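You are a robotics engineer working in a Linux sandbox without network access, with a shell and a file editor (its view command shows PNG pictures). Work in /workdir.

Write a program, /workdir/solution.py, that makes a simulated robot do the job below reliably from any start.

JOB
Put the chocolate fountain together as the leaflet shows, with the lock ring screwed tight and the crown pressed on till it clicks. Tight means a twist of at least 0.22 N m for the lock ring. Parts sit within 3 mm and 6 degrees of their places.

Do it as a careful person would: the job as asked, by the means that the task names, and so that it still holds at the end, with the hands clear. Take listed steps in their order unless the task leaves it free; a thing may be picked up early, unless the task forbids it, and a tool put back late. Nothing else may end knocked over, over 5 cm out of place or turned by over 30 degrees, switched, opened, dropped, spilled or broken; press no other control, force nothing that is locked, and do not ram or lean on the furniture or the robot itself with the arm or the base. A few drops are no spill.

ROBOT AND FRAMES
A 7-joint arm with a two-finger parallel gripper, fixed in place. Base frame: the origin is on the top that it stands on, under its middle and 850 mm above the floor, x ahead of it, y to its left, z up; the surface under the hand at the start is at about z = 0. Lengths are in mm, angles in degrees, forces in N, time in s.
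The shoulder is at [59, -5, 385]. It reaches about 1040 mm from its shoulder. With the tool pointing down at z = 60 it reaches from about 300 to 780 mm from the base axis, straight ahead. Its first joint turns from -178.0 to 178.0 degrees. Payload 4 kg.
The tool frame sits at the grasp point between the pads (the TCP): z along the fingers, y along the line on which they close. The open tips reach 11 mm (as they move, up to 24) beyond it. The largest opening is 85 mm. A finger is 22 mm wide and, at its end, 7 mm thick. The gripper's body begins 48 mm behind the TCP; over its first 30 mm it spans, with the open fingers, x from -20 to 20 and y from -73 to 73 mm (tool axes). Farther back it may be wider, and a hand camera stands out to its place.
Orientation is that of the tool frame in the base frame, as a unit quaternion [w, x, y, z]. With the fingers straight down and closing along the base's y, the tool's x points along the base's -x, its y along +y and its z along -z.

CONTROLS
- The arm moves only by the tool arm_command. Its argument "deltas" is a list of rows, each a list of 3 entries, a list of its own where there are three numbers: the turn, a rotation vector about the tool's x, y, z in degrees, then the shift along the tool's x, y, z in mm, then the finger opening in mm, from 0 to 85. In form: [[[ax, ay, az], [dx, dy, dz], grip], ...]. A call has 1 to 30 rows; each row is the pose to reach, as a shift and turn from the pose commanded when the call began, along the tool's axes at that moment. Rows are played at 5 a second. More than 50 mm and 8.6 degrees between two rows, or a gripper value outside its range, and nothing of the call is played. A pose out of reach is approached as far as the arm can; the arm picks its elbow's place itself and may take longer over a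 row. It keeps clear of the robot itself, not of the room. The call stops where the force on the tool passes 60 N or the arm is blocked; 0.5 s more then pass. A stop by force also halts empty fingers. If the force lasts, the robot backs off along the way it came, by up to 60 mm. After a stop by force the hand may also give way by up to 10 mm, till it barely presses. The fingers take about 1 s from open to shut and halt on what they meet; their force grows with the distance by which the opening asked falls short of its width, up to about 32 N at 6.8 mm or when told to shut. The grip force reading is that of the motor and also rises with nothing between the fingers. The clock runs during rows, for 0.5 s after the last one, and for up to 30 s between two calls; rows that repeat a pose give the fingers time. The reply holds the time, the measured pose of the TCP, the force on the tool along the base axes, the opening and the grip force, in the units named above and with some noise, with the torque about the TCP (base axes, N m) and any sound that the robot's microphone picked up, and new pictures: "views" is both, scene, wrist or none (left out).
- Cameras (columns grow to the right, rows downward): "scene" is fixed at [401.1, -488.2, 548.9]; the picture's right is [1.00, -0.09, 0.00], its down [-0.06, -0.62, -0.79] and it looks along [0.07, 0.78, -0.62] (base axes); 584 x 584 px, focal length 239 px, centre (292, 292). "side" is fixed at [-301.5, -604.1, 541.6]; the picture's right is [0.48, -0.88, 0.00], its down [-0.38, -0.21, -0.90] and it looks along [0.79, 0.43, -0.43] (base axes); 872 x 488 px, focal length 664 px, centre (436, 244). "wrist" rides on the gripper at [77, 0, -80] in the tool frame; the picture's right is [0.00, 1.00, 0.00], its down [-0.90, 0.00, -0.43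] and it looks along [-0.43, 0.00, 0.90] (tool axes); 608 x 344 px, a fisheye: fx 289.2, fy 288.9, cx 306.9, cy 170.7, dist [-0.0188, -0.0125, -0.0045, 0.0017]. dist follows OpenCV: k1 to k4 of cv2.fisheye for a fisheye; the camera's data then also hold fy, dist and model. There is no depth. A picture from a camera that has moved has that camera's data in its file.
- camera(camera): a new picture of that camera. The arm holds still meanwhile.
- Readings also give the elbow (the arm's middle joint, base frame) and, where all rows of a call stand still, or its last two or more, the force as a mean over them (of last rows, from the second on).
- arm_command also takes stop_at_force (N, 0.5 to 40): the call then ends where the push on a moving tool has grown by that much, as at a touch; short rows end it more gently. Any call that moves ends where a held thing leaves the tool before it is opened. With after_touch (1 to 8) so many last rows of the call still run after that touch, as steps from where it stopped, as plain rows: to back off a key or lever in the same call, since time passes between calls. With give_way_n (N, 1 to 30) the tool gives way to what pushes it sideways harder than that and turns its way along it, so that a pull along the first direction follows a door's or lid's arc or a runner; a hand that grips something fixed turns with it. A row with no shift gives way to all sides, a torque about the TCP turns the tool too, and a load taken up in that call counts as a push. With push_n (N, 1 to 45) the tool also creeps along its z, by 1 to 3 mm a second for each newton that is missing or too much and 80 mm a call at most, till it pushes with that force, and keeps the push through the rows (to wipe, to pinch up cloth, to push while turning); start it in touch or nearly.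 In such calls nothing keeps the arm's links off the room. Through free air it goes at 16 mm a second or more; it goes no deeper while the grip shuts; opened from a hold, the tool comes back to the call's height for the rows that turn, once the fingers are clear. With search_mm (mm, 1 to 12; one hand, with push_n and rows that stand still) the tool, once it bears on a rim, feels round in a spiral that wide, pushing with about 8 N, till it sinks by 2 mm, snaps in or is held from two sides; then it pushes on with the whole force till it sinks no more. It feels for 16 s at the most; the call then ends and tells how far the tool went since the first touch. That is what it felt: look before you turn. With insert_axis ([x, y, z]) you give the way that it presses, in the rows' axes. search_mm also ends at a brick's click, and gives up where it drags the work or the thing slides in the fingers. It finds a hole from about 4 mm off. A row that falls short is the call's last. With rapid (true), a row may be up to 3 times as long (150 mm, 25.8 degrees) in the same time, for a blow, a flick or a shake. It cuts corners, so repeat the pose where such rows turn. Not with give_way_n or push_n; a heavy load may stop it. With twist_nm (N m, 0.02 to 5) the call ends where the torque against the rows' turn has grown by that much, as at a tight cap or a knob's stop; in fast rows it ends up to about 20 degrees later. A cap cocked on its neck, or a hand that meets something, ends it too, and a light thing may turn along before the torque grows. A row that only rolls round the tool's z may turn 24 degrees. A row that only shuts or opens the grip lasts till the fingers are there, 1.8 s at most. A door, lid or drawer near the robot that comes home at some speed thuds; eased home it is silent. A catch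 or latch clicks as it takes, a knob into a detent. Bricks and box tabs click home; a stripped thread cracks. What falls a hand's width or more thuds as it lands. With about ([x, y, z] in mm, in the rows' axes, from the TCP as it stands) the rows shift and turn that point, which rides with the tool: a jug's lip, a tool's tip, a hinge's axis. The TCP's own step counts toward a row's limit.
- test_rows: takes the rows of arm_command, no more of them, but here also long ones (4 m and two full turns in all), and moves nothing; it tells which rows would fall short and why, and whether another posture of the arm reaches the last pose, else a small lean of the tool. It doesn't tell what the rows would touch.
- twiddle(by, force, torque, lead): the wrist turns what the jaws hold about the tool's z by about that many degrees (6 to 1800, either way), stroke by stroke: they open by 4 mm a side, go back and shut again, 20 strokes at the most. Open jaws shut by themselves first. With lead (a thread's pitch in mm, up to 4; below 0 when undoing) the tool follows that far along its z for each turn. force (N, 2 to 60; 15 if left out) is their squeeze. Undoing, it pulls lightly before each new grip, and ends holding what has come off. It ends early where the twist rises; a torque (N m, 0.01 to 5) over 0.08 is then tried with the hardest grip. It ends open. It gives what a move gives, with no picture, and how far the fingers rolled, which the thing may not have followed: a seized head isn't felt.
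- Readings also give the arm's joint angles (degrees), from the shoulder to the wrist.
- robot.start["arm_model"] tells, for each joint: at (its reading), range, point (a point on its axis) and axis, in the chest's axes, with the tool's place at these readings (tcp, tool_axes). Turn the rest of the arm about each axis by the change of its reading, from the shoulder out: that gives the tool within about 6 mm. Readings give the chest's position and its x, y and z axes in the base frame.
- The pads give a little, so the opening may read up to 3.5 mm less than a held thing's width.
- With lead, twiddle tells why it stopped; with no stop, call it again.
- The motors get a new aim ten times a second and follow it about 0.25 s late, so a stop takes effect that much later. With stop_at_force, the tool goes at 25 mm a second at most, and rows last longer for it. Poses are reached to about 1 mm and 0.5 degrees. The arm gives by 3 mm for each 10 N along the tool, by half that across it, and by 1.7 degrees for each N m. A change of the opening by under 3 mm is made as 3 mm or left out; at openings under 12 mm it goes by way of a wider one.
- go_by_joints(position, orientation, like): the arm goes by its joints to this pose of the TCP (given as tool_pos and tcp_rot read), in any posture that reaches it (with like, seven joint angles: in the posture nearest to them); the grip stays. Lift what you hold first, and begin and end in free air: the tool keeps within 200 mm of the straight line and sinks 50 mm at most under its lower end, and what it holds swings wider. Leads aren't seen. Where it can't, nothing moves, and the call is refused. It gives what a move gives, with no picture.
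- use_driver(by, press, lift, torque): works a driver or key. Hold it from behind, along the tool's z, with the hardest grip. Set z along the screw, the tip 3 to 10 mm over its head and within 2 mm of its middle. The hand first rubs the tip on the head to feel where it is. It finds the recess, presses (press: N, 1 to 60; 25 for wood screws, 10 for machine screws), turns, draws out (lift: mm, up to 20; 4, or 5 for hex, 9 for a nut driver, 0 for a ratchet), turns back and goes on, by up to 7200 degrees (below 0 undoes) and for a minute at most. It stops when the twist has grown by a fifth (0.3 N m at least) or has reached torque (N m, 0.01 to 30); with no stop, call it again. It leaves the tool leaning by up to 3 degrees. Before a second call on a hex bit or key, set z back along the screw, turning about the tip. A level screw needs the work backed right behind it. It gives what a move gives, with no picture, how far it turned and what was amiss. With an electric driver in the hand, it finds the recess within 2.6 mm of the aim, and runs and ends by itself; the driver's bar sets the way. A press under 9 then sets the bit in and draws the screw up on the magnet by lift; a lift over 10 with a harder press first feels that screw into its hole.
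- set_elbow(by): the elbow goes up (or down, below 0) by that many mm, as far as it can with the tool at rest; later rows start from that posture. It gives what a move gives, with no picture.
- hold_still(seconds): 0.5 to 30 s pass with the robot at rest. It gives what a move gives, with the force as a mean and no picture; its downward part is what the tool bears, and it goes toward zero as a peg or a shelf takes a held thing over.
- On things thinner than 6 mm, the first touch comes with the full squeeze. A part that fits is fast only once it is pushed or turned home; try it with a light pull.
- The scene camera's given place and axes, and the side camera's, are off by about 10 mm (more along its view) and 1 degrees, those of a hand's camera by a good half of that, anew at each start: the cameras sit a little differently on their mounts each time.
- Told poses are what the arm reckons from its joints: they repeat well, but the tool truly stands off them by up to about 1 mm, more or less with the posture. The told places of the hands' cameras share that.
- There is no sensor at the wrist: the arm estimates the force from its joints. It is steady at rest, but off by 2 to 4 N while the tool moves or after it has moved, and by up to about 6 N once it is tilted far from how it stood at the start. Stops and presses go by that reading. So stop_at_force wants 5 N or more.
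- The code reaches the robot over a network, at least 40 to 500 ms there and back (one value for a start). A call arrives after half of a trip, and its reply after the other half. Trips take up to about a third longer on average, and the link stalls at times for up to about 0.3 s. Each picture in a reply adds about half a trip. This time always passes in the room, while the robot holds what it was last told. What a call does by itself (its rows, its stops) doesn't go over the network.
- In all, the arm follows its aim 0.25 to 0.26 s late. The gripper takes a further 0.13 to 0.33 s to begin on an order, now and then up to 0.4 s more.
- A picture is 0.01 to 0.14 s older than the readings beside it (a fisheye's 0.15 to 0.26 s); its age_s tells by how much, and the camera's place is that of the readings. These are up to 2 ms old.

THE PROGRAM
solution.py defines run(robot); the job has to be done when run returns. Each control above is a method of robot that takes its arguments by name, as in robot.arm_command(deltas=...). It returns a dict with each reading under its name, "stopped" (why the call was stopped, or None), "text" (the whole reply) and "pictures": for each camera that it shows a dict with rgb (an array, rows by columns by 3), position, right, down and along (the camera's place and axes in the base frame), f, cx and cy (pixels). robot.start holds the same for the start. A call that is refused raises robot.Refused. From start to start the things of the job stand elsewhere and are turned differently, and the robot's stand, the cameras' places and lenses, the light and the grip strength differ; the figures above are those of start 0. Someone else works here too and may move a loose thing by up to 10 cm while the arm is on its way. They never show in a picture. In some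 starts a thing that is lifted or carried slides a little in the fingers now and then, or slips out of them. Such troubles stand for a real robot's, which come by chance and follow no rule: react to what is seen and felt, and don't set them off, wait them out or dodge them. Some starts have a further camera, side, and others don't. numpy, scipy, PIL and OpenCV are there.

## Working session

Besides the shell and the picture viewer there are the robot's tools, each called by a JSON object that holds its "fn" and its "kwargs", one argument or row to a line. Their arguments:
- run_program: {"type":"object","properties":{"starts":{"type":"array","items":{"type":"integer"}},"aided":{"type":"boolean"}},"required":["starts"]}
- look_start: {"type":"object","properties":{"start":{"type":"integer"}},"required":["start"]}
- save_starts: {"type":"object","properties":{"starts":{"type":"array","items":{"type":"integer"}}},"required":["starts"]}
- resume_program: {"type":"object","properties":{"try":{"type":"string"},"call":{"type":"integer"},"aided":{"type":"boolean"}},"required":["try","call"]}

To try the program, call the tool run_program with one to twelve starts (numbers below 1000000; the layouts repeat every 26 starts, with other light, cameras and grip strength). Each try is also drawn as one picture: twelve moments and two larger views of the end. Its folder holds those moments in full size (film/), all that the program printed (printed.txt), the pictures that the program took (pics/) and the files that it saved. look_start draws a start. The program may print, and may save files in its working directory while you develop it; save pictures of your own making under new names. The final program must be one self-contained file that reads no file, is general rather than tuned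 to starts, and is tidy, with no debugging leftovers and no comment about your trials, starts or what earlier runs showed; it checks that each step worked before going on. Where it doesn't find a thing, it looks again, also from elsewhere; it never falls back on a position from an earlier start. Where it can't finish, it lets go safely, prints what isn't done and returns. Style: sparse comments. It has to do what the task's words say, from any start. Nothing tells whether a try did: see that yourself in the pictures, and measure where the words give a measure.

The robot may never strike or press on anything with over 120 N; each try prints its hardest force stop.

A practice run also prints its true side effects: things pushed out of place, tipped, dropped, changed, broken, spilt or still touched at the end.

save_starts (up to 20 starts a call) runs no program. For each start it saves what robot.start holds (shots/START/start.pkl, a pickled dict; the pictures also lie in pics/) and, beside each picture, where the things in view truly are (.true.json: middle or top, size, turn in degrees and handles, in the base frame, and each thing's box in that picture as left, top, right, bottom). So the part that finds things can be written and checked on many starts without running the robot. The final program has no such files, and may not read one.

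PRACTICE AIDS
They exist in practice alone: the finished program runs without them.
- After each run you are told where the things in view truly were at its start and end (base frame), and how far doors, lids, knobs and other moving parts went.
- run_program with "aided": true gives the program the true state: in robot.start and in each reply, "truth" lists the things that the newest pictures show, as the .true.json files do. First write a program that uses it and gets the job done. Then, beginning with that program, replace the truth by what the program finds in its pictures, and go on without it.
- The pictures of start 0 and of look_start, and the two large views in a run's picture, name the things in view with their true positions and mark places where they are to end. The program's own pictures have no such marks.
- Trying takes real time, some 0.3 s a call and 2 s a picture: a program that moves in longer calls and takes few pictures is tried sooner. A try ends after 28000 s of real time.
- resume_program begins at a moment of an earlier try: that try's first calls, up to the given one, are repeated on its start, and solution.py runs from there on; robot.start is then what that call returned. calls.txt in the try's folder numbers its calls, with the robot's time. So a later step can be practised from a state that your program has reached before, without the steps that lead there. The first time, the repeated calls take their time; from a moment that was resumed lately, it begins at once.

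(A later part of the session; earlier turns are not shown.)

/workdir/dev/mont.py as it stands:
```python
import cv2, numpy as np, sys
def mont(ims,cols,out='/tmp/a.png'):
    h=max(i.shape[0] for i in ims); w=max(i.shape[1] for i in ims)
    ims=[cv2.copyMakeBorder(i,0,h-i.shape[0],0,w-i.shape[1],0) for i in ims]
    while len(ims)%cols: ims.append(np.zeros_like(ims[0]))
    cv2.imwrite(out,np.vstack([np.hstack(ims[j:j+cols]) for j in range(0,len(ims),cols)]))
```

```bash
cd /workdir/dev; ls; wc -l p*.py dbg.py lib.py; cat p0_head.py p1_shapes.py p2_view.py
```

```text
base0.py
build.sh
dbg.py
ex1.py
ex10.py
ex12.py
ex2.py
ex3.py
ex4.py
ex5.py
ex6.py
ex7.py
ex8.py
ex9.py
lib.py
mont.py
p0_head.py
p1_shapes.py
p2_view.py
p3_fit.py
p4_find.py
p5_calib.py
p6_room.py
p7_arm.py
p8_job.py
vis0.py
   65 p0_head.py
  100 p1_shapes.py
   87 p2_view.py
  105 p3_fit.py
   81 p4_find.py
   88 p5_calib.py
  190 p6_room.py
   75 p7_arm.py
  385 p8_job.py
  102 dbg.py
   99 lib.py
 1377 total
"""Builds the chocolate fountain: basin, lock ring, auger, column, three tiers, crown.

All parts are solids of revolution. They are found and measured with the hand camera,
by their edges; lengths are in mm and angles in degrees.
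"""
import math
from collections import namedtuple
from functools import cached_property
from itertools import product

import cv2
import numpy as np
from scipy.optimize import least_squares
from scipy.spatial.transform import Rotation

UP = np.array([0.0, 0.0, 1.0])
CAMERA_AT = np.array([77.0, 0.0, -80.0])
CAMERA_AXIS = np.array([-0.43, 0.0, 0.903])


class Trouble(Exception):
    """A step did not work; it may be tried again."""


def unit(v):
    v = np.asarray(v, float)
    return v / np.linalg.norm(v, axis=-1, keepdims=True)


def turn(vector):
    return cv2.Rodrigues(np.radians(np.asarray(vector, float)))[0]


def turn_of(matrix):
    return Rotation.from_matrix(matrix).as_rotvec(degrees=True)


def level(angle):
    return np.array([math.cos(math.radians(angle)), math.sin(math.radians(angle)), 0.0])


def upright(axis):
    """The shortest turn that takes the vertical to this axis."""
    side = np.cross(UP, axis)
    size = np.linalg.norm(side)
    return turn(side / size * math.degrees(math.atan2(size, axis[2]))) if size > 1e-9 else np.eye(3)


def lean_of(axis):
    return math.degrees(math.acos(min(1.0, max(-1.0, axis[2]))))


def hand_frame(heading, lean=0.0, roll=0.0):
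    """Fingers down and leaning toward the heading, on which side the camera is."""
    return turn(UP * heading) @ turn([0, -lean, 0]) @ np.diag([1.0, -1.0, -1.0]) @ turn([roll, 0, 0])


def tip_length(gap):
    """How far the finger tips reach beyond the TCP at this opening."""
    return 24.2 - 55.0 * (1 - math.sqrt(1 - ((gap / 2 - 5) / 57) ** 2))


def pose_of(reading):
    w, x, y, z = reading["tcp_rot"]
    return np.array(reading["tool_pos"], float), Rotation.from_quat([x, y, z, w]).as_matrix()


# ---------------------------------------------------------------- parts

class Shape:
    """A section as (radius, height) corners, with the rims and walls whose outlines show as edges.

    The part is searched for by its `marks`, with its foot at the heights `stands_at`.
    """
    CELL = 0.25

    def __init__(self, name, section, rims, walls=(), marks=None, stands_at=(1,)):
        self.name, self.section, self.stands_at = name, np.array(section, float), stands_at
        self.rims, self.walls, self.marks = rims, walls, marks or rims
        self.radius, self.height = self.section.max(0)
        self.tall = self.height > 100
        cells = np.zeros((int(self.height / self.CELL) + 3, int(self.radius / self.CELL) + 3), np.uint8)
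        cv2.fillPoly(cells, [np.round(self.section / self.CELL + [0, 1]).astype(np.int32)], 1)
        self.cells = cv2.erode(cells, np.ones((5, 5), np.uint8))

    def holds(self, radius, height):
        rows, columns = self.cells.shape
        return self.cells[np.clip(height / self.CELL + 1.5, 0, rows - 1).astype(int),
                          np.clip(radius / self.CELL + 0.5, 0, columns - 1).astype(int)] > 0


def tier_shape(name, skirt, collar, bore, shoulder, top):
    dome = [(collar + (skirt - collar) * s, shoulder - (shoulder - 1.5) * s ** 2.4) for s in (1, 0.8, 0.6, 0.3, 0)]
    section = [(skirt, 0), *dome, (collar, top), (bore, top), (bore, top - 14), (skirt - 8, 0)]
    rims = [(skirt, 0.4), (collar, top), (bore, top), (bore + 0.2, top - 13.8), (collar, shoulder)]
    return Shape(name, section, rims, [(collar, shoulder, collar, top)], rims[:4])


BASE = Shape("base", [(0, 0), (73, 0), (68.4, 60), (66.3, 67), (63, 70), (20.8, 70), (20.8, 90), (20, 95),
                      (17.5, 95), (17.5, 78), (0, 78)],
             [(63, 70.4), (20.8, 70.4), (20.1, 94.6), (17.5, 94.8)],
             [(72.7, 0, 68.2, 60), (20.8, 70, 20.8, 92)], stands_at=(0,))
BASIN = Shape("basin", [(21.3, 0), (80, 0), (86.5, 6), (91, 36), (88, 36), (83.5, 7), (78, 3), (21.3, 3)],
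              [(91, 36), (88.1, 36), (21.4, 3)], stands_at=(0,))
RING = Shape("lock ring", [(21.3, 0), (29, 0), (29, 14), (21.3, 14)],
             [(29, 14), (21.3, 14), (29.3, 0.8), (21.3, 0.8)], [(29.6, 0, 29.6, 14)], [(29, 14), (21.3, 14)])
AUGER = Shape("auger", [(0, 0), (12, 0), (12, 122), (5.2, 122), (5.2, 140), (0, 140)],
              [(5.2, 140), (11.7, 0.5)], [(11.7, 0, 11.7, 20), (12.4, 22, 12.4, 120), (5.3, 123, 5.3, 140)],
              [(5.2, 140), (5.2, 140), (12, 120), (12, 82), (12, 0)], stands_at=(8,))
COLUMN = Shape("column", [(13, 0), (16, 0), (16, 17), (25, 17), (25, 49.5), (22, 49.5), (22, 82.5), (19, 82.5),
                          (19, 113), (16, 113), (16, 144), (13, 144)],
               [(15.85, 144), (12.8, 144), (12.8, 0), (25, 17), (25, 49.5), (21.8, 82.6), (18.7, 113)],
               [(25, 17, 25, 49), (22, 50, 22, 82), (19, 83, 19, 113), (16, 113, 16, 144)],
               [(15.85, 144), (12.8, 144), (12.8, 144), (25, 17), (22, 82)], stands_at=(0, 8))
LARGE = tier_shape("large tier", 62, 25.85, 22.2, 21.2, 32)
MEDIUM = tier_shape("medium tier", 50, 22.8, 19.2, 18.1, 29)
SMALL = tier_shape("small tier", 38, 19.85, 16.2, 16.5, 27)
CROWN = Shape("crown", [(17, 0), (20, 0), (20, 12), (24, 20), (20.8, 20), (13.4, 12.6), (17, 11)],
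              [(24, 20), (20.8, 20), (13.4, 12.6)])


class Solid:
    """A part where it stands."""

    def __init__(self, shape, foot, axis=UP):
        self.shape, self.foot, self.axis = shape, np.array(foot, float), unit(axis)
        self.axes = upright(self.axis)

    def at(self, height):
        return self.foot + self.axis * height

    def world(self, points):
        return points @ self.axes.T + self.foot

    def local(self, points):
        return (points - self.foot) @ self.axes

    def moved(self, shift, tilt=(0, 0)):
        """Shifted, and tilted about its top."""
        axis = turn([*tilt, 0]) @ self.axis
        return Solid(self.shape, self.at(self.shape.height) + shift - axis * self.shape.height, axis)

    def hides(self, points, eye):
        start, way = self.local(points), unit(eye - points) @ self.axes
        steps = np.arange(1.2, 200, 1.2)
        x, y, z = (start[:, k, None] + way[:, k, None] * steps for k in range(3))
        return self.shape.holds(np.hypot(x, y), z).any(1)

    def outline(self, eye, spacing):
        """Points on the rims and wall outlines, in the part's axes, and the directions of these lines."""
        eye = self.local(eye)
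        points, ways = [], []
        for radius, height in self.shape.rims:
            angle = np.linspace(0, 2 * np.pi, max(16, min(120, int(2 * np.pi * radius / spacing))), endpoint=False)
            points.append(np.column_stack([radius * np.cos(angle), radius * np.sin(angle), 0 * angle + height]))
            ways.append(np.column_stack([-np.sin(angle), np.cos(angle), 0 * angle]))
        for r0, z0, r1, z1 in self.shape.walls:
            slope = (r1 - r0) / (z1 - z0)
            facing = (r0 + slope * (eye[2] - z0)) / max(np.hypot(*eye[:2]), 1e-6)
            for side in (-1, 1) if abs(facing) < 0.8 else ():
                out = level(math.degrees(math.atan2(eye[1], eye[0]) + side * math.acos(facing)))
                rise = np.arange(1.5, z1 - z0 - 1, spacing)[:, None]
                points.append(out * (r0 + slope * rise) + UP * (z0 + rise))
                ways.append(np.tile(out * slope + UP, (len(rise), 1)))
        return np.vstack(points), np.vstack(ways)


# ---------------------------------------------------------------- pictures

def corners(xs, ys, zs):
    return np.array([[x, y, z] for x in xs for y in ys for z in zs], float)


def finger_blocks(gap):
    """Convex pieces of both fingers, as points in the tool frame."""
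    g, tip = gap / 2, tip_length(gap)
    pad = corners((-11, 11), (g, g + 7.5), (tip - 38, tip))
    back = np.vstack([corners((-11, 11), (g + 3, g + 9), (tip - 16,)),
                      corners((-14, 14), (g + 1, g + 21), (tip - 42, tip - 52))])
    link = np.vstack([corners((-20, 20), (g + 3, g + 21), (tip - 39, tip - 50)),
                      corners((-20, 20), (8, 0.35 * g + 58), (-78,)),
                      corners((-20, 20), (0.6 * g + 48,), (tip - 54,))])
    return [piece * [1, side, 1] for piece in (pad, back, link) for side in (1, -1)]


class View:
    """A picture of the hand camera; `error` is the shift and turn of that camera on its mount."""

    def __init__(self, reading, error):
        picture = reading["pictures"]["wrist"]
        self.rgb = picture["rgb"]
        self.colour = cv2.GaussianBlur(self.rgb.astype(np.float32), (0, 0), 0.7)
        self.shade = np.log(self.colour.mean(-1) + 30)
        self.focal = np.array([picture["f"], picture["fy"]])
        self.centre = np.array([picture["cx"], picture["cy"]])
        self.dist = picture["dist"]
        u, _, vt = np.linalg.svd(np.array([picture["right"], picture["down"], picture["along"]]).T)
        self.told = np.array(picture["position"], float), u @ vt
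        self.tool = pose_of(reading)
        self.gap = reading["finger_gap"]
        self.mount(error)
        self.free = self.uncovered()

    def mount(self, error):
        place, axes = self.told
        self.place, self.axes = place + axes @ error[:3], axes @ turn(error[3:])

    def stretch(self, angle):
        square, k = angle * angle, self.dist
        return 1 + square * (k[0] + square * (k[1] + square * (k[2] + square * k[3])))

    def project(self, points):
        local = (points - self.place) @ self.axes
        off = np.hypot(local[..., 0], local[..., 1]) + 1e-9
        angle = np.minimum(np.arctan2(off, local[..., 2]), 1.5)
        return local[..., :2] * (angle * self.stretch(angle) / off)[..., None] * self.focal + self.centre

    def rays(self, pixels):
        flat = (pixels - self.centre) / self.focal
        size = np.linalg.norm(flat, axis=-1, keepdims=True) + 1e-9
        angle = size
        for _ in range(5):
            angle = size / self.stretch(angle)
        return np.concatenate([flat * np.sin(angle) / size, np.cos(angle)], -1) @ self.axes.T

    def uncovered(self):
        free = np.zeros(self.rgb.shape[:2], np.uint8)
        cv2.circle(free, tuple(int(v) for v in self.centre), int(0.99 * self.focal[0]), 1, -1)
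        free[[0, -1]] = 0
        place, axes = self.tool
        for block in finger_blocks(self.gap):
            between = np.concatenate([block[:, None] * s + block[None] * (1 - s) for s in (0.25, 0.5)])
            pixels = self.project(between.reshape(-1, 3) @ axes.T + place)
            cv2.fillConvexPoly(free, cv2.convexHull(np.round(pixels).astype(np.int32)), 0)
        return cv2.erode(free, np.ones((5, 5), np.uint8))

    def sample(self, image, pixels, method=cv2.INTER_LINEAR):
        grid = pixels.reshape(-1, pixels.shape[-2], 2).astype(np.float32)
        values = cv2.remap(image, grid[..., 0], grid[..., 1], method)
        return values.reshape(pixels.shape[:-1] + image.shape[2:])

    def shows(self, pixels):
        return self.sample(self.free, pixels, cv2.INTER_NEAREST) > 0

    @cached_property
    def features(self):
        grey = cv2.cvtColor(self.rgb, cv2.COLOR_RGB2GRAY)
        finder = cv2.SIFT_create(1500, contrastThreshold=0.02, enable_precise_upscale=True)
        spots, looks = finder.detectAndCompute(grey, cv2.erode(self.free, np.ones((7, 7), np.uint8)))
        if not spots:
            return np.zeros((0, 2)), np.zeros((0, 128))
        return np.array([spot.pt for spot in spots]), unit(np.sqrt(looks + 1e-6))
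```

```bash
cd /workdir/dev; cat p3_fit.py p4_find.py p5_calib.py
```

```text
# ---------------------------------------------------------------- fitting outlines to edges

def seen_outline(view, solid, others):
    """The outline's points that the camera can see, in the part's axes, and the normals to it in the picture."""
    spacing = 3.0 * np.linalg.norm(solid.at(solid.shape.height) - view.place) / view.focal[0]
    points, ways = solid.outline(view.place, spacing)
    pixels = view.project(solid.world(points))
    along = view.project(solid.world(points + 0.1 * ways)) - pixels
    keep = view.shows(pixels)
    for body in (solid, *others):
        keep[keep] = ~body.hides(solid.world(points[keep]), view.place)
    keep = np.flatnonzero(keep)
    keep = keep[np.unique(pixels[keep] // 2.2, axis=0, return_index=True)[1]]
    return points[keep], unit(along[keep, ::-1] * [1, -1])


def edges_across(view, pixels, normals, reach):
    """Offsets of the edges along each normal and their strengths, from 0 to 1."""
    offsets = np.arange(-reach - 1, reach + 1.1, 0.5)
    line = pixels[:, None] + offsets[:, None] * normals[:, None]
    aside = (normals[:, ::-1] * [1.3, -1.3])[:, None]
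    colour = sum(view.sample(view.colour, line + k * aside) for k in (-1, 0, 1)) / 3
    slope = np.linalg.norm(colour[:, 2:] - colour[:, :-2], axis=-1)
    before, here, after = slope[:, :-2], slope[:, 1:-1], slope[:, 2:]
    peak = (here > before) & (here >= after) & view.shows(line[:, 2:-2])
    faint = 3.0 + 0.06 * colour[:, 2:-2].mean(-1)
    shift = 0.25 * (after - before) / np.maximum(2 * here - before - after, 1e-6)
    return offsets[2:-2] + peak * shift, peak * here ** 2 / (here ** 2 + faint ** 2)


def closeness(offsets, strengths, expected, width):
    return strengths * np.exp(-0.5 * ((offsets - expected[:, None]) / width) ** 2)


def best_shift(offsets, strengths, slopes, span):
    """The values of the first two unknowns, within the span, that bring most of the outline onto edges."""
    reach = np.abs(offsets).max()
    grid = np.arange(-reach, reach + 0.5, 0.5)
    table = np.stack([closeness(offsets, strengths, np.full(len(offsets), at), 1.0).max(1) for at in grid], 1)
    steps = np.linspace(-span, span, 2 * int(reach) + 1)
    shifts = np.array([(x, y) for x in steps for y in steps if math.hypot(x, y) <= span])
    columns = np.clip(np.round((shifts @ slopes[:, :2].T + reach) * 2), 0, len(grid) - 1).astype(int)
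    return shifts[table[np.arange(len(table)), columns].sum(1).argmax()]


def align(arrange, spread, others=(), span=0.0):
    """Finds the unknowns for which the (view, solid) pairs of arrange(unknowns) lie on edges.

    Returns them with the share of the outline that has found an edge, and the outline's length in points.
    """
    spread = np.array(spread, float)
    guess = np.zeros(len(spread))
    support, count = 0.0, 0
    for widths in ((2.0, 1.4, 1.0), (1.4, 1.0, 0.8), (0.8, 0.7, 0.6)):
        pairs = arrange(guess)
        outlines = [seen_outline(view, solid, [*others, *(s for v, s in pairs if v is view and s is not solid)])
                    for view, solid in pairs]
        normals = np.vstack([normal for _, normal in outlines])
        count = len(normals)
        if count < 15:
            return guess, 0.0, count

        def drawn(unknowns):
            return [view.project(solid.world(points)) for (view, solid), (points, _) in zip(arrange(unknowns), outlines)]

        nudged = [np.vstack(drawn(guess + nudge)) for nudge in np.eye(len(guess)) * 0.05]
        pixels = drawn(guess)
        slopes = np.stack([((moved - np.vstack(pixels)) * normals).sum(1) / 0.05 for moved in nudged], 1)
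        reach = max(5, math.ceil(span * np.hypot(*slopes[:, :2].T).max()) + 2)
        found = [edges_across(view, at, normal, reach)
                 for (view, _), at, (_, normal) in zip(pairs, pixels, outlines) if len(at)]
        offsets, strengths = (np.vstack(part) for part in zip(*found))
        step = np.zeros(len(guess))
        if span:
            step[:2], span = best_shift(offsets, strengths, slopes, span), 0.0
        for width in np.repeat(widths, 3):
            near = closeness(offsets, strengths, slopes @ step, width)
            best = np.arange(count), near.argmax(1)
            weighted = slopes.T * near[best] * 0.3
            step = np.linalg.solve(weighted @ slopes + np.diag(spread ** -2), weighted @ offsets[best] - guess / spread ** 2)
        support = closeness(offsets, strengths, slopes @ step, 0.9).max(1).mean()
        guess = guess + step
    return guess, support, count


Fit = namedtuple("Fit", "solid support count")


def fit(views, solid, span=4.0, rise=1.0, tilt=0.001, others=()):
    """Fits a part to the views; it may lie `span` aside, about `rise` higher or lower and `tilt` askew."""
    def arrange(values):
        return [(view, solid.moved(values[:3], values[3:])) for view in views]

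    values, support, count = align(arrange, [span, span, rise, tilt, tilt], others, span)
    return Fit(solid.moved(values[:3], values[3:]), support, count)


def fit_together(view, solids, span, others=()):
    """The shift that brings parts which stand on one another onto their edges, and the share that does."""
    def arrange(shift):
        return [(view, solid.moved(shift)) for solid in solids]

    return align(arrange, [span, span, 1.0], others, span)[:2]


# ---------------------------------------------------------------- finding parts

class Finder:
    """Looks over a stretch of the table for level circles that the views agree on."""
    CELL = 1.5

    def __init__(self, views, low, high):
        self.views, self.fields = views, {}
        self.low = np.array(low, float)
        self.size = (np.ceil((high - self.low) / self.CELL / 8) * 8).astype(int)

    def field(self, height):
        """Edge directions on a level plane, as complex numbers at twice their angle, averaged over the views."""
        if height not in self.fields:
            xs, ys = (self.low[k] + (np.arange(self.size[k] // 8) * 8 + 3.5) * self.CELL for k in (0, 1))
            plane = np.stack(np.broadcast_arrays(xs[None], ys[:, None], float(height)), -1)
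            total, weights = 0.0, 0.6
            for view in self.views:
                pixels = cv2.resize(view.project(plane).astype(np.float32), tuple(self.size))
                weight = cv2.resize(((plane - view.place) ** 2).sum(-1).astype(np.float32), tuple(self.size))
                weight = np.minimum(2.5e5 / weight, 1.5) ** 2 * view.shows(pixels)
                flat = view.sample(view.shade, pixels)
                slope = cv2.Scharr(flat, -1, 1, 0) + 1j * cv2.Scharr(flat, -1, 0, 1)
                total = total + weight * slope ** 2 / (np.abs(slope) ** 2 + 0.6)
                weights = weights + weight
            self.fields[height] = total / weights
        return self.fields[height]

    def circles(self, radius, height):
        span = int(radius / self.CELL) + 3
        spoke = np.arange(-span, span + 1)[None] + 1j * np.arange(-span, span + 1)[:, None]
        band = np.exp(-((np.abs(spoke) - radius / self.CELL) / 0.8) ** 2)
        ring = (band / band.sum() * np.exp(2j * np.angle(spoke))).astype(np.complex64)
        field = self.field(2 * round(height / 2))
        return cv2.filter2D(field.real, -1, ring.real) + cv2.filter2D(field.imag, -1, ring.imag)

    def guesses(self, shape, count):
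        found = []
        for foot in shape.stands_at:
            score = np.mean([self.circles(r, foot + z) for r, z in shape.marks], 0)
            rows, columns = np.nonzero(score == cv2.dilate(score, np.ones((13, 13))))
            for k in np.argsort(-score[rows, columns])[:count]:
                place = self.low + np.array([columns[k], rows[k]]) * self.CELL
                found.append((score[rows[k], columns[k]], Solid(shape, [*place, foot])))
        return sorted(found, key=lambda guess: -guess[0])


def facing(views, part):
    """The views that hold the part's top, nearest first."""
    top = part.world(corners((-8, 8), (-8, 8), (part.shape.height,)))
    return sorted((view for view in views if view.shows(view.project(top)).any()),
                  key=lambda view: np.linalg.norm(view.place - part.foot))


def confirm(views, guess):
    """Fits a guess to the two views that show it best."""
    def worth(view):
        found = fit([view], guess, 4)
        return -found.support * min(1, found.count / 25)

    best = sorted(facing(views, guess)[:4], key=worth)[:2]
    return fit(best, guess, 4) if best else Fit(guess, 0.0, 0)


def identify(views, shapes, known, low=(-120, -480), high=(1100, 480)):
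    """Those of the shapes that the views show clearly, away from the known parts."""
    def free(part):
        return all(np.linalg.norm((part.foot - other.foot)[:2]) > part.shape.radius + other.shape.radius - 10
                   for other in (*known, *parts.values()))

    finder, parts, rated = Finder(views, low, high), {}, []
    for shape in shapes:
        for score, guess in [option for option in finder.guesses(shape, 20) if option[0] > 0.2 and free(option[1])][:8]:
            found = confirm(views, guess)
            rated.append((score + found.support, found.solid))
    for rating, part in sorted(rated, key=lambda option: -option[0]):
        if rating > 0.76 and part.shape not in parts and free(part):
            parts[part.shape] = part
    return parts


# ---------------------------------------------------------------- the camera on its mount

def match(a, b, slack):
    """Pixels in two views that look alike and lie on rays which meet within `slack` pixels."""
    (pixels_a, looks_a), (pixels_b, looks_b) = a.features, b.features
    if min(len(pixels_a), len(pixels_b)) < 8:
        return np.zeros((0, 2)), np.zeros((0, 2))
    unlike = np.sqrt(np.maximum(2 - 2 * looks_a @ looks_b.T, 0))
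    rays_a, rays_b, line = a.rays(pixels_a), b.rays(pixels_b), unit(b.place - a.place)
    apart = np.abs(unit(np.cross(line, rays_a)) @ rays_b.T) * a.focal[0]
    unlike[(apart > slack) | ((rays_a @ line)[:, None] < rays_b @ line)] = 0.75
    best = unlike.argmin(1)
    first, second = np.partition(unlike, 1, axis=1)[:, :2].T
    good = (first < 0.75 * second) & (unlike.argmin(0)[best] == np.arange(len(best)))
    return pixels_a[good], pixels_b[best[good]]


def pairs_of(views, slack):
    near = [(a, b) for i, a in enumerate(views) for b in views[:i] if 25 < np.linalg.norm(a.place - b.place) < 480]
    return [pair for pair in ((a, b, *match(a, b, slack)) for a, b in near) if len(pair[2]) >= 5]


def ray_misses(a, b, pixels_a, pixels_b):
    rays_a, rays_b, line = a.rays(pixels_a), b.rays(pixels_b), unit(b.place - a.place)
    spread = np.sqrt(2 - (rays_a @ line) ** 2 - (rays_b @ line) ** 2)
    return np.cross(rays_a, rays_b) @ line / spread * a.focal[0]


def calibrate_on_texture(views):
    """The sideways shift and the turn of the camera on its mount that make the views agree."""
    spread = np.array([4, 4, 0.01, 1, 1, 1])
    values = np.zeros(6)
    for slack, scale in ((14, 1.5), (4, 0.5)):
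        pairs = pairs_of(views, slack)

        def misses(guess):
            for view in views:
                view.mount(guess * spread)
            return np.concatenate([ray_misses(*pair) for pair in pairs] + [0.2 * guess])

        values = least_squares(misses, values, loss="cauchy", f_scale=scale).x
        misses(values)
    return values * spread


def calibrate_on_parts(views, parts, error):
    """Betters that shift and turn with parts of known shape that stand on the table."""
    def mount(guess):
        for view in views:
            view.mount(guess)

    mount(error)
    groups = [(part, [view for view in facing(views, part)[:7] if fit([view], part, 12, 0.01).support > 0.42])
              for part in parts]
    groups = [(part, seen) for part, seen in groups if len(seen) > 1]

    def at_depth(depth):
        mount(error + [0, 0, depth, 0, 0, 0])
        fits = [fit(seen, part, 8, 0.01) for part, seen in groups]
        return sum(found.support for found in fits), depth, [found.solid for found in fits]

    _, depth, solids = max(map(at_depth, (0, -4, 4, -8, 8, -13, 13)), key=lambda option: option[0])
    error = error + [0, 0, depth, 0, 0, 0]

    def arrange(values):
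        mount(error + values[:6])
        return [(view, solid.moved(shift))
                for solid, (_, seen), shift in zip(solids, groups, values[6:].reshape(-1, 3)) for view in seen]

    spread = [3, 3, 3, 0.3, 0.3, 0.3] + [s for solid in solids for s in (3, 3, 0.7 if solid.foot[2] > 0.5 else 0.2)]
    error = error + (align(arrange, spread)[0][:6] if groups else 0)
    mount(error)
    return error


def standing_points(views):
    """Points above the table that several views agree on."""
    points = [np.zeros((0, 3))]
    for a, b, pixels_a, pixels_b in pairs_of(views, 2):
        rays_a, rays_b, line = a.rays(pixels_a), b.rays(pixels_b), b.place - a.place
        cosine = (rays_a * rays_b).sum(1)
        depth = (rays_a @ line - cosine * (rays_b @ line)) / np.maximum(1 - cosine ** 2, 1e-6)
        points.append((a.place + rays_a * depth[:, None])[(cosine < 0.985) & (depth > 100)])
    points = np.vstack(points)
    points = points[(points[:, 2] > 12) & (points[:, 2] < 340)]
    return points[(np.linalg.norm(points[:, None] - points, axis=-1) < 30).sum(1) >= 4]
```

```bash
cd /workdir/dev; cat p6_room.py p7_arm.py
```

```text
# ---------------------------------------------------------------- reach and clearance

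SHOULDER = np.array([60.0, 0.0, 384.8])
UPPER_ARM, FOREARM, HAND = 420.8, 314.3, 309.5
LEAFLET_WIDTH = 425
JOINT_LOW = np.array([-170, -122, -170, 12, -172, -115, -172])
JOINT_HIGH = np.array([170, 122, 170, 143, 172, 115, 172])
HAND_BALLS = np.array([(0, 0, -112, 45), (0, 0, -150, 48), (0, 0, -200, 48), (0, 0, -255, 50), (0, 0, -309, 55),
                       (80, 15, -92, 26), (80, -15, -92, 26), (60, 30, -145, 24), (60, -30, -145, 24),
                       (-47, 0, -95, 26)], float)


def swivel(about_z, about_y):
    return turn([0, 0, about_z]) @ turn([0, about_y, 0])


def forward(joints):
    """The tool's place and axes, and the elbow."""
    upper = swivel(joints[0], joints[1])
    fore = upper @ swivel(-joints[2], joints[3])
    axes = fore @ swivel(-joints[4], joints[5]) @ turn([0, 0, 180 - joints[6]])
    elbow = SHOULDER + upper[:, 2] * UPPER_ARM
    return elbow + fore[:, 2] * FOREARM + axes[:, 2] * HAND, axes, elbow


def solve(place, axes, swing, bend):
    """Joint angles for a pose, with this swing of the elbow and this sign of the wrist's bend; None out of reach."""
    wrist = place - axes[:, 2] * HAND - SHOULDER
    cosine = (wrist @ wrist - UPPER_ARM ** 2 - FOREARM ** 2) / (2 * UPPER_ARM * FOREARM)
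    if abs(cosine) > 1:
        return None
    fold = math.degrees(math.acos(cosine))
    lower = swivel(-swing, fold)
    x, y, z = UP * UPPER_ARM + lower[:, 2] * FOREARM
    out = wrist[:2] @ wrist[:2] - y * y
    if out < 0:
        return None
    first = math.degrees(math.atan2(wrist[1], wrist[0]) - math.atan2(y, out ** 0.5))
    second = math.degrees(math.atan2(out ** 0.5, wrist[2]) - math.atan2(x, z))
    rest = (swivel(first, second) @ lower).T @ axes
    last = np.degrees([-math.atan2(bend * rest[1, 2], bend * rest[0, 2]), bend * math.acos(np.clip(rest[2, 2], -1, 1)),
                       -math.atan2(-bend * rest[2, 1], bend * rest[2, 0])])
    return (np.array([first, second, swing, fold, *last]) + 180) % 360 - 180


def play(joints):
    """How far the joints are from their limits."""
    return -1.0 if joints is None else min((joints - JOINT_LOW).min(), (JOINT_HIGH - joints).min())


def body_of(gap, held=None):
    """Balls, as rows of centre and radius in the tool frame, that stand for the hand and what it holds."""
    points = [(block[:, None] + block).reshape(-1, 3) / 2 for block in finger_blocks(gap)]
    if held:
        points += [held.world(np.array([level(angle) * r + UP * z for angle in range(0, 360, 20)
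                                        for r, z in held.shape.section]))]
    points = np.unique(np.vstack(points).round(), axis=0)
    return np.vstack([np.column_stack([points, np.zeros(len(points))]), HAND_BALLS])


def block(*faces):
    """A convex obstacle, from faces given as (outward normal, point)."""
    normals = unit([normal for normal, _ in faces])
    return normals, (normals * [point for _, point in faces]).sum(1)


def box(low, high):
    return block(*[(-way, low) for way in np.eye(3)], *[(way, high) for way in np.eye(3)])


def leaflet_blocks(points):
    """The leaflet, a printed sheet that leans back, and the wall with its shelf behind it."""
    pick = np.random.default_rng(0)
    sheet = points[:0]
    for _ in range(300 if len(points) > 20 else 0):
        a, b, c = points[pick.choice(len(points), 3, replace=False)]
        normal = unit(np.cross(b - a, c - a) + 1e-9)
        on_it = points[np.abs((points - a) @ normal) < 5]
        if 0.2 < abs(normal[2]) < 0.8 and len(on_it) > len(sheet):
            sheet = on_it
    if len(sheet) < 20:
        return None
    middle = sheet.mean(0)
    normal = np.linalg.svd(sheet - middle, full_matrices=False)[2][2]
    normal *= np.sign(normal[2])
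    across = unit(np.cross(UP, normal))
    rising = np.cross(normal, across)
    along = (sheet - middle) @ across
    seen = max((along[(along >= first) & (along < first + LEAFLET_WIDTH - 25)] for first in along), key=len)
    ends = [middle + across * (seen.max() - LEAFLET_WIDTH), middle + across * (seen.min() + LEAFLET_WIDTH)]
    tops = [end + rising * (270 - end[2]) / rising[2] for end in ends]
    back = np.array([0, -np.sign(normal[1]), 0])
    wall = max(tops, key=lambda top: top @ back) + back * 10
    return [block((normal, middle), (-across, ends[0]), (across, ends[1]), (UP, tops[0])),
            block((-back, wall), (UP, UP * 320))]


class Room:
    """What the hand has to keep clear of. Until it has been seen, that is all below the hand's starting level."""

    def __init__(self, start):
        self.parts = {}
        self.blocks = [block((UP, UP * 320))]
        cameras = [picture["position"] for name, picture in start["pictures"].items() if name != "wrist"]
        self.fixed = [box(np.subtract(place, 20), np.add(place, 20)) for place in cameras]
        self.fixed += [box((-110, -125, 0), (120, 205, 100)), box((-110, 130, 0), (-50, 190, 900))]
        self.posts = [(*SHOULDER[:2], 55, 440)]

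    def furnish(self, points):
        for part in self.parts.values():
            points = points[np.linalg.norm((points - part.foot)[:, :2], axis=1) > part.shape.radius + 10]
        self.blocks = leaflet_blocks(points) or [box(point - 25, point + 25) for point in points[::3]]
        # The auger's holder is at one end of the parts; tall things of other use stand beyond it.
        holder = self.parts[AUGER].foot
        outward = np.array([np.sign(holder[0] - self.parts[BASE].foot[0]), 0, 0])
        self.blocks.append(block((-outward, holder + outward * 58), (UP, UP * 145)))
        self.posts.append((*holder[:2], 110, 30))

    def clearance(self, joints, body, skip=(), leeway=0.0):
        place, axes, elbow = forward(joints)
        wrist = place - axes[:, 2] * HAND
        centres = np.vstack([body[:, :3] @ axes.T + place, np.linspace(wrist, elbow, 5)])
        radii = np.concatenate([body[:, 3], np.full(5, 52)])
        posts = np.array(self.posts + [(*part.at(z)[:2], r + leeway, part.at(z)[2] + r * math.hypot(*part.axis[:2]))
                                       for part in self.parts.values() if part.shape not in skip
                                       for r, z in part.shape.section])
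        aside = np.linalg.norm(centres[:, None, :2] - posts[:, :2], axis=-1) - posts[:, 2]
        above = centres[:, 2:] - posts[:, 3]
        gaps = [(np.hypot(aside.clip(0), above.clip(0)) + np.maximum(aside, above).clip(None, 0)).min(1)]
        gaps += [(centres @ normals.T - offsets).max(1) for normals, offsets in self.blocks + self.fixed]
        gaps.append(centres[:, 2] + 20 * (radii == 0))
        return (np.min(gaps, 0) - radii).min()

    def posture(self, place, axes, rises, body, skip=(), near=None):
        """The best joint angles for a pose, and what they cost, if the hand can also go up from it by `rises`."""
        best = math.inf, None
        for swing in (0, 20, -20, 40, -40, 65, -65):
            for bend in (1, -1):
                joints = solve(place, axes, swing, bend)
                if play(joints) < 0:
                    continue
                way = [joints] + [solve(place + UP * rise, axes, swing, bend) for rise in rises]
                ease = min(map(play, way))
                if ease >= 0 and np.ptp(way, axis=0).max() < 70:
                    stretched = max(0, 22 - min(abs(q[5]) for q in way))
                    cost = max(0, 20 - ease) ** 2 / 10 + stretched ** 2 / 5 + abs(swing) / 8 + (bend < 0) * 3
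                    cost += (joints[4] ** 2 + joints[6] ** 2) / 5000
                    cost += 0 if near is None else np.abs(joints - near).max() / 15
                    best = min(best, (cost, joints), key=lambda option: option[0])
            if best[0] < abs(swing) / 8:
                break
        if best[1] is None:
            return best
        room = self.clearance(best[1], body, skip)
        return (best[0] + max(0, 25 - room) ** 2 / 8, best[1]) if room > 2 else (math.inf, None)

    def route(self, start, goal, body, skip=(), lowest=0.0):
        """Joint angles along a way that goes up, across and down; if it can, wide of parts, which may get moved."""
        ends = [(joints, *forward(joints)[:2]) for joints in (start, goal)]
        heights = np.arange(max(lowest, min(place[2] for _, place, _ in ends)), 480, 20)
        lifts = [[straight(joints, place + UP * max(0, height - place[2]), axes) for joints, place, axes in ends]
                 for height in heights]
        for (leeway, margin), arch in product(((100, 20), (0, 20), (0, 8)), (None, 0, 12, 25, 40)):
            for rise, fall in lifts:
                if arch is None:
                    way = straight(rise[-1], *forward(fall[-1])[:2], fall[-1][2])
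                    if np.abs(way[-1] - fall[-1]).max() > 1:
                        continue
                else:
                    way = np.linspace(rise[-1], fall[-1], 9 + int(np.abs(fall[-1] - rise[-1]).max() / 4))
                    way[:, 1] -= arch * np.sin(np.linspace(0, np.pi, len(way)))
                if all(self.clearance(joints, body, skip, leeway) > margin for joints in way):
                    return [rise, way, fall[::-1]]
        raise Trouble("there is no clear way for the arm")


def straight(joints, to_place, to_axes, swing=None):
    """Joint angles along a straight move from this posture, as far as the arm can follow it."""
    place, axes, _ = forward(joints)
    shift, spin, sway = to_place - place, turn_of(to_axes @ axes.T), 0 if swing is None else swing - joints[2]
    count = 1 + int(max(np.linalg.norm(shift) / 20, np.linalg.norm(spin) / 5, abs(sway) / 5))
    way = [joints]
    for share in np.arange(1, count + 1) / count:
        step = solve(place + shift * share, turn(spin * share) @ axes, joints[2] + sway * share, np.sign(joints[5]))
        if step is None or play(step) < min(0, play(joints)) - 0.1 or np.abs(step - way[-1]).max() > 22:
            break
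        way.append(step)
    return np.array(way)


# ---------------------------------------------------------------- the arm

class Arm:
    """`place` and `axes` are the tool's pose as read; `aim` is the commanded pose, from which rows count."""

    def __init__(self, robot):
        self.robot, self.grip = robot, 85.0
        self.note(robot.start)

    def note(self, reading, aim=None, trust=0.35):
        self.reading, self.gap = reading, reading["finger_gap"]
        self.place, self.axes = pose_of(reading)
        place, axes = aim or (self.place, self.axes)
        shift, spin = self.place - place, turn_of(axes.T @ self.axes)
        if reading.get("stopped") or np.linalg.norm(shift) > 1.5 or np.linalg.norm(spin) > 0.7:
            trust = 1.0
        self.aim = place + shift * trust, axes @ turn(spin * trust)
        return reading

    @property
    def joints(self):
        told = np.array(self.reading["joint angles"])
        options = [solve(self.place, self.axes, told[2], bend) for bend in (1, -1)]
        return min((q for q in options if q is not None), key=lambda q: np.abs(q - told).max(), default=told)

    def stay(self, rows=2, **options):
        return self.note(self.robot.arm_command(deltas=[[[0, 0, 0], [0, 0, 0], self.grip]] * rows, **options), self.aim, 0)

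        if abs(opening - self.grip) > 0.5:
            self.grip = float(np.clip(opening, 0, 85))
            self.stay(1)

    def move(self, place, axes=None, step=25.0, spin_step=6.0, **options):
        """Goes straight to a pose; False if it was stopped."""
        axes = self.aim[1] if axes is None else axes
        while True:
            start, facing = self.aim
            shift, spin = facing.T @ (place - start), turn_of(facing.T @ axes)
            count = 1 + int(max(np.linalg.norm(shift) / step, np.linalg.norm(spin) / spin_step))
            shares = np.arange(1, min(count, 30) + 1) / count
            rows = [[(spin * share).tolist(), (shift * share).tolist(), self.grip] for share in shares]
            end = start + facing @ shift * shares[-1], facing @ turn(spin * shares[-1])
            if self.note(self.robot.arm_command(deltas=rows, **options), end)["stopped"]:
                return False
            if count <= 30 or np.linalg.norm(self.place - end[0]) > 6:
                return np.linalg.norm(place - self.place) < 6

    def shift(self, by, **options):
        return self.move(self.aim[0] + by, **options)

    def hop(self, joints):
        place, axes, _ = forward(joints)
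        x, y, z, w = Rotation.from_matrix(axes).as_quat().tolist()
        try:
            reading = self.robot.go_by_joints(position=place.tolist(), orientation=[w, x, y, z], like=joints.tolist())
            stopped = self.note(reading, (place, axes))["stopped"]
        except self.robot.Refused:
            stopped = not self.move(place, axes)
        if stopped:
            raise Trouble("the arm was stopped on its way")

    def follow(self, way):
        """Follows joint angles in as few hops as keep close to them."""
        while len(way) > 1:
            tips = np.array([forward(joints)[0] for joints in way])
            last = next(k for k in range(len(way) - 1, 0, -1) if k == 1 or (
                np.abs(way[k] - way[0]).max() < 60
                and np.linalg.norm([forward(q)[0] for q in np.linspace(way[0], way[k], k + 1)] - tips[:k + 1],
                                   axis=1).max() < 7))
            if np.abs(way[last] - way[0]).max() > 0.3:
                self.hop(way[last])
            way = way[last:]
```

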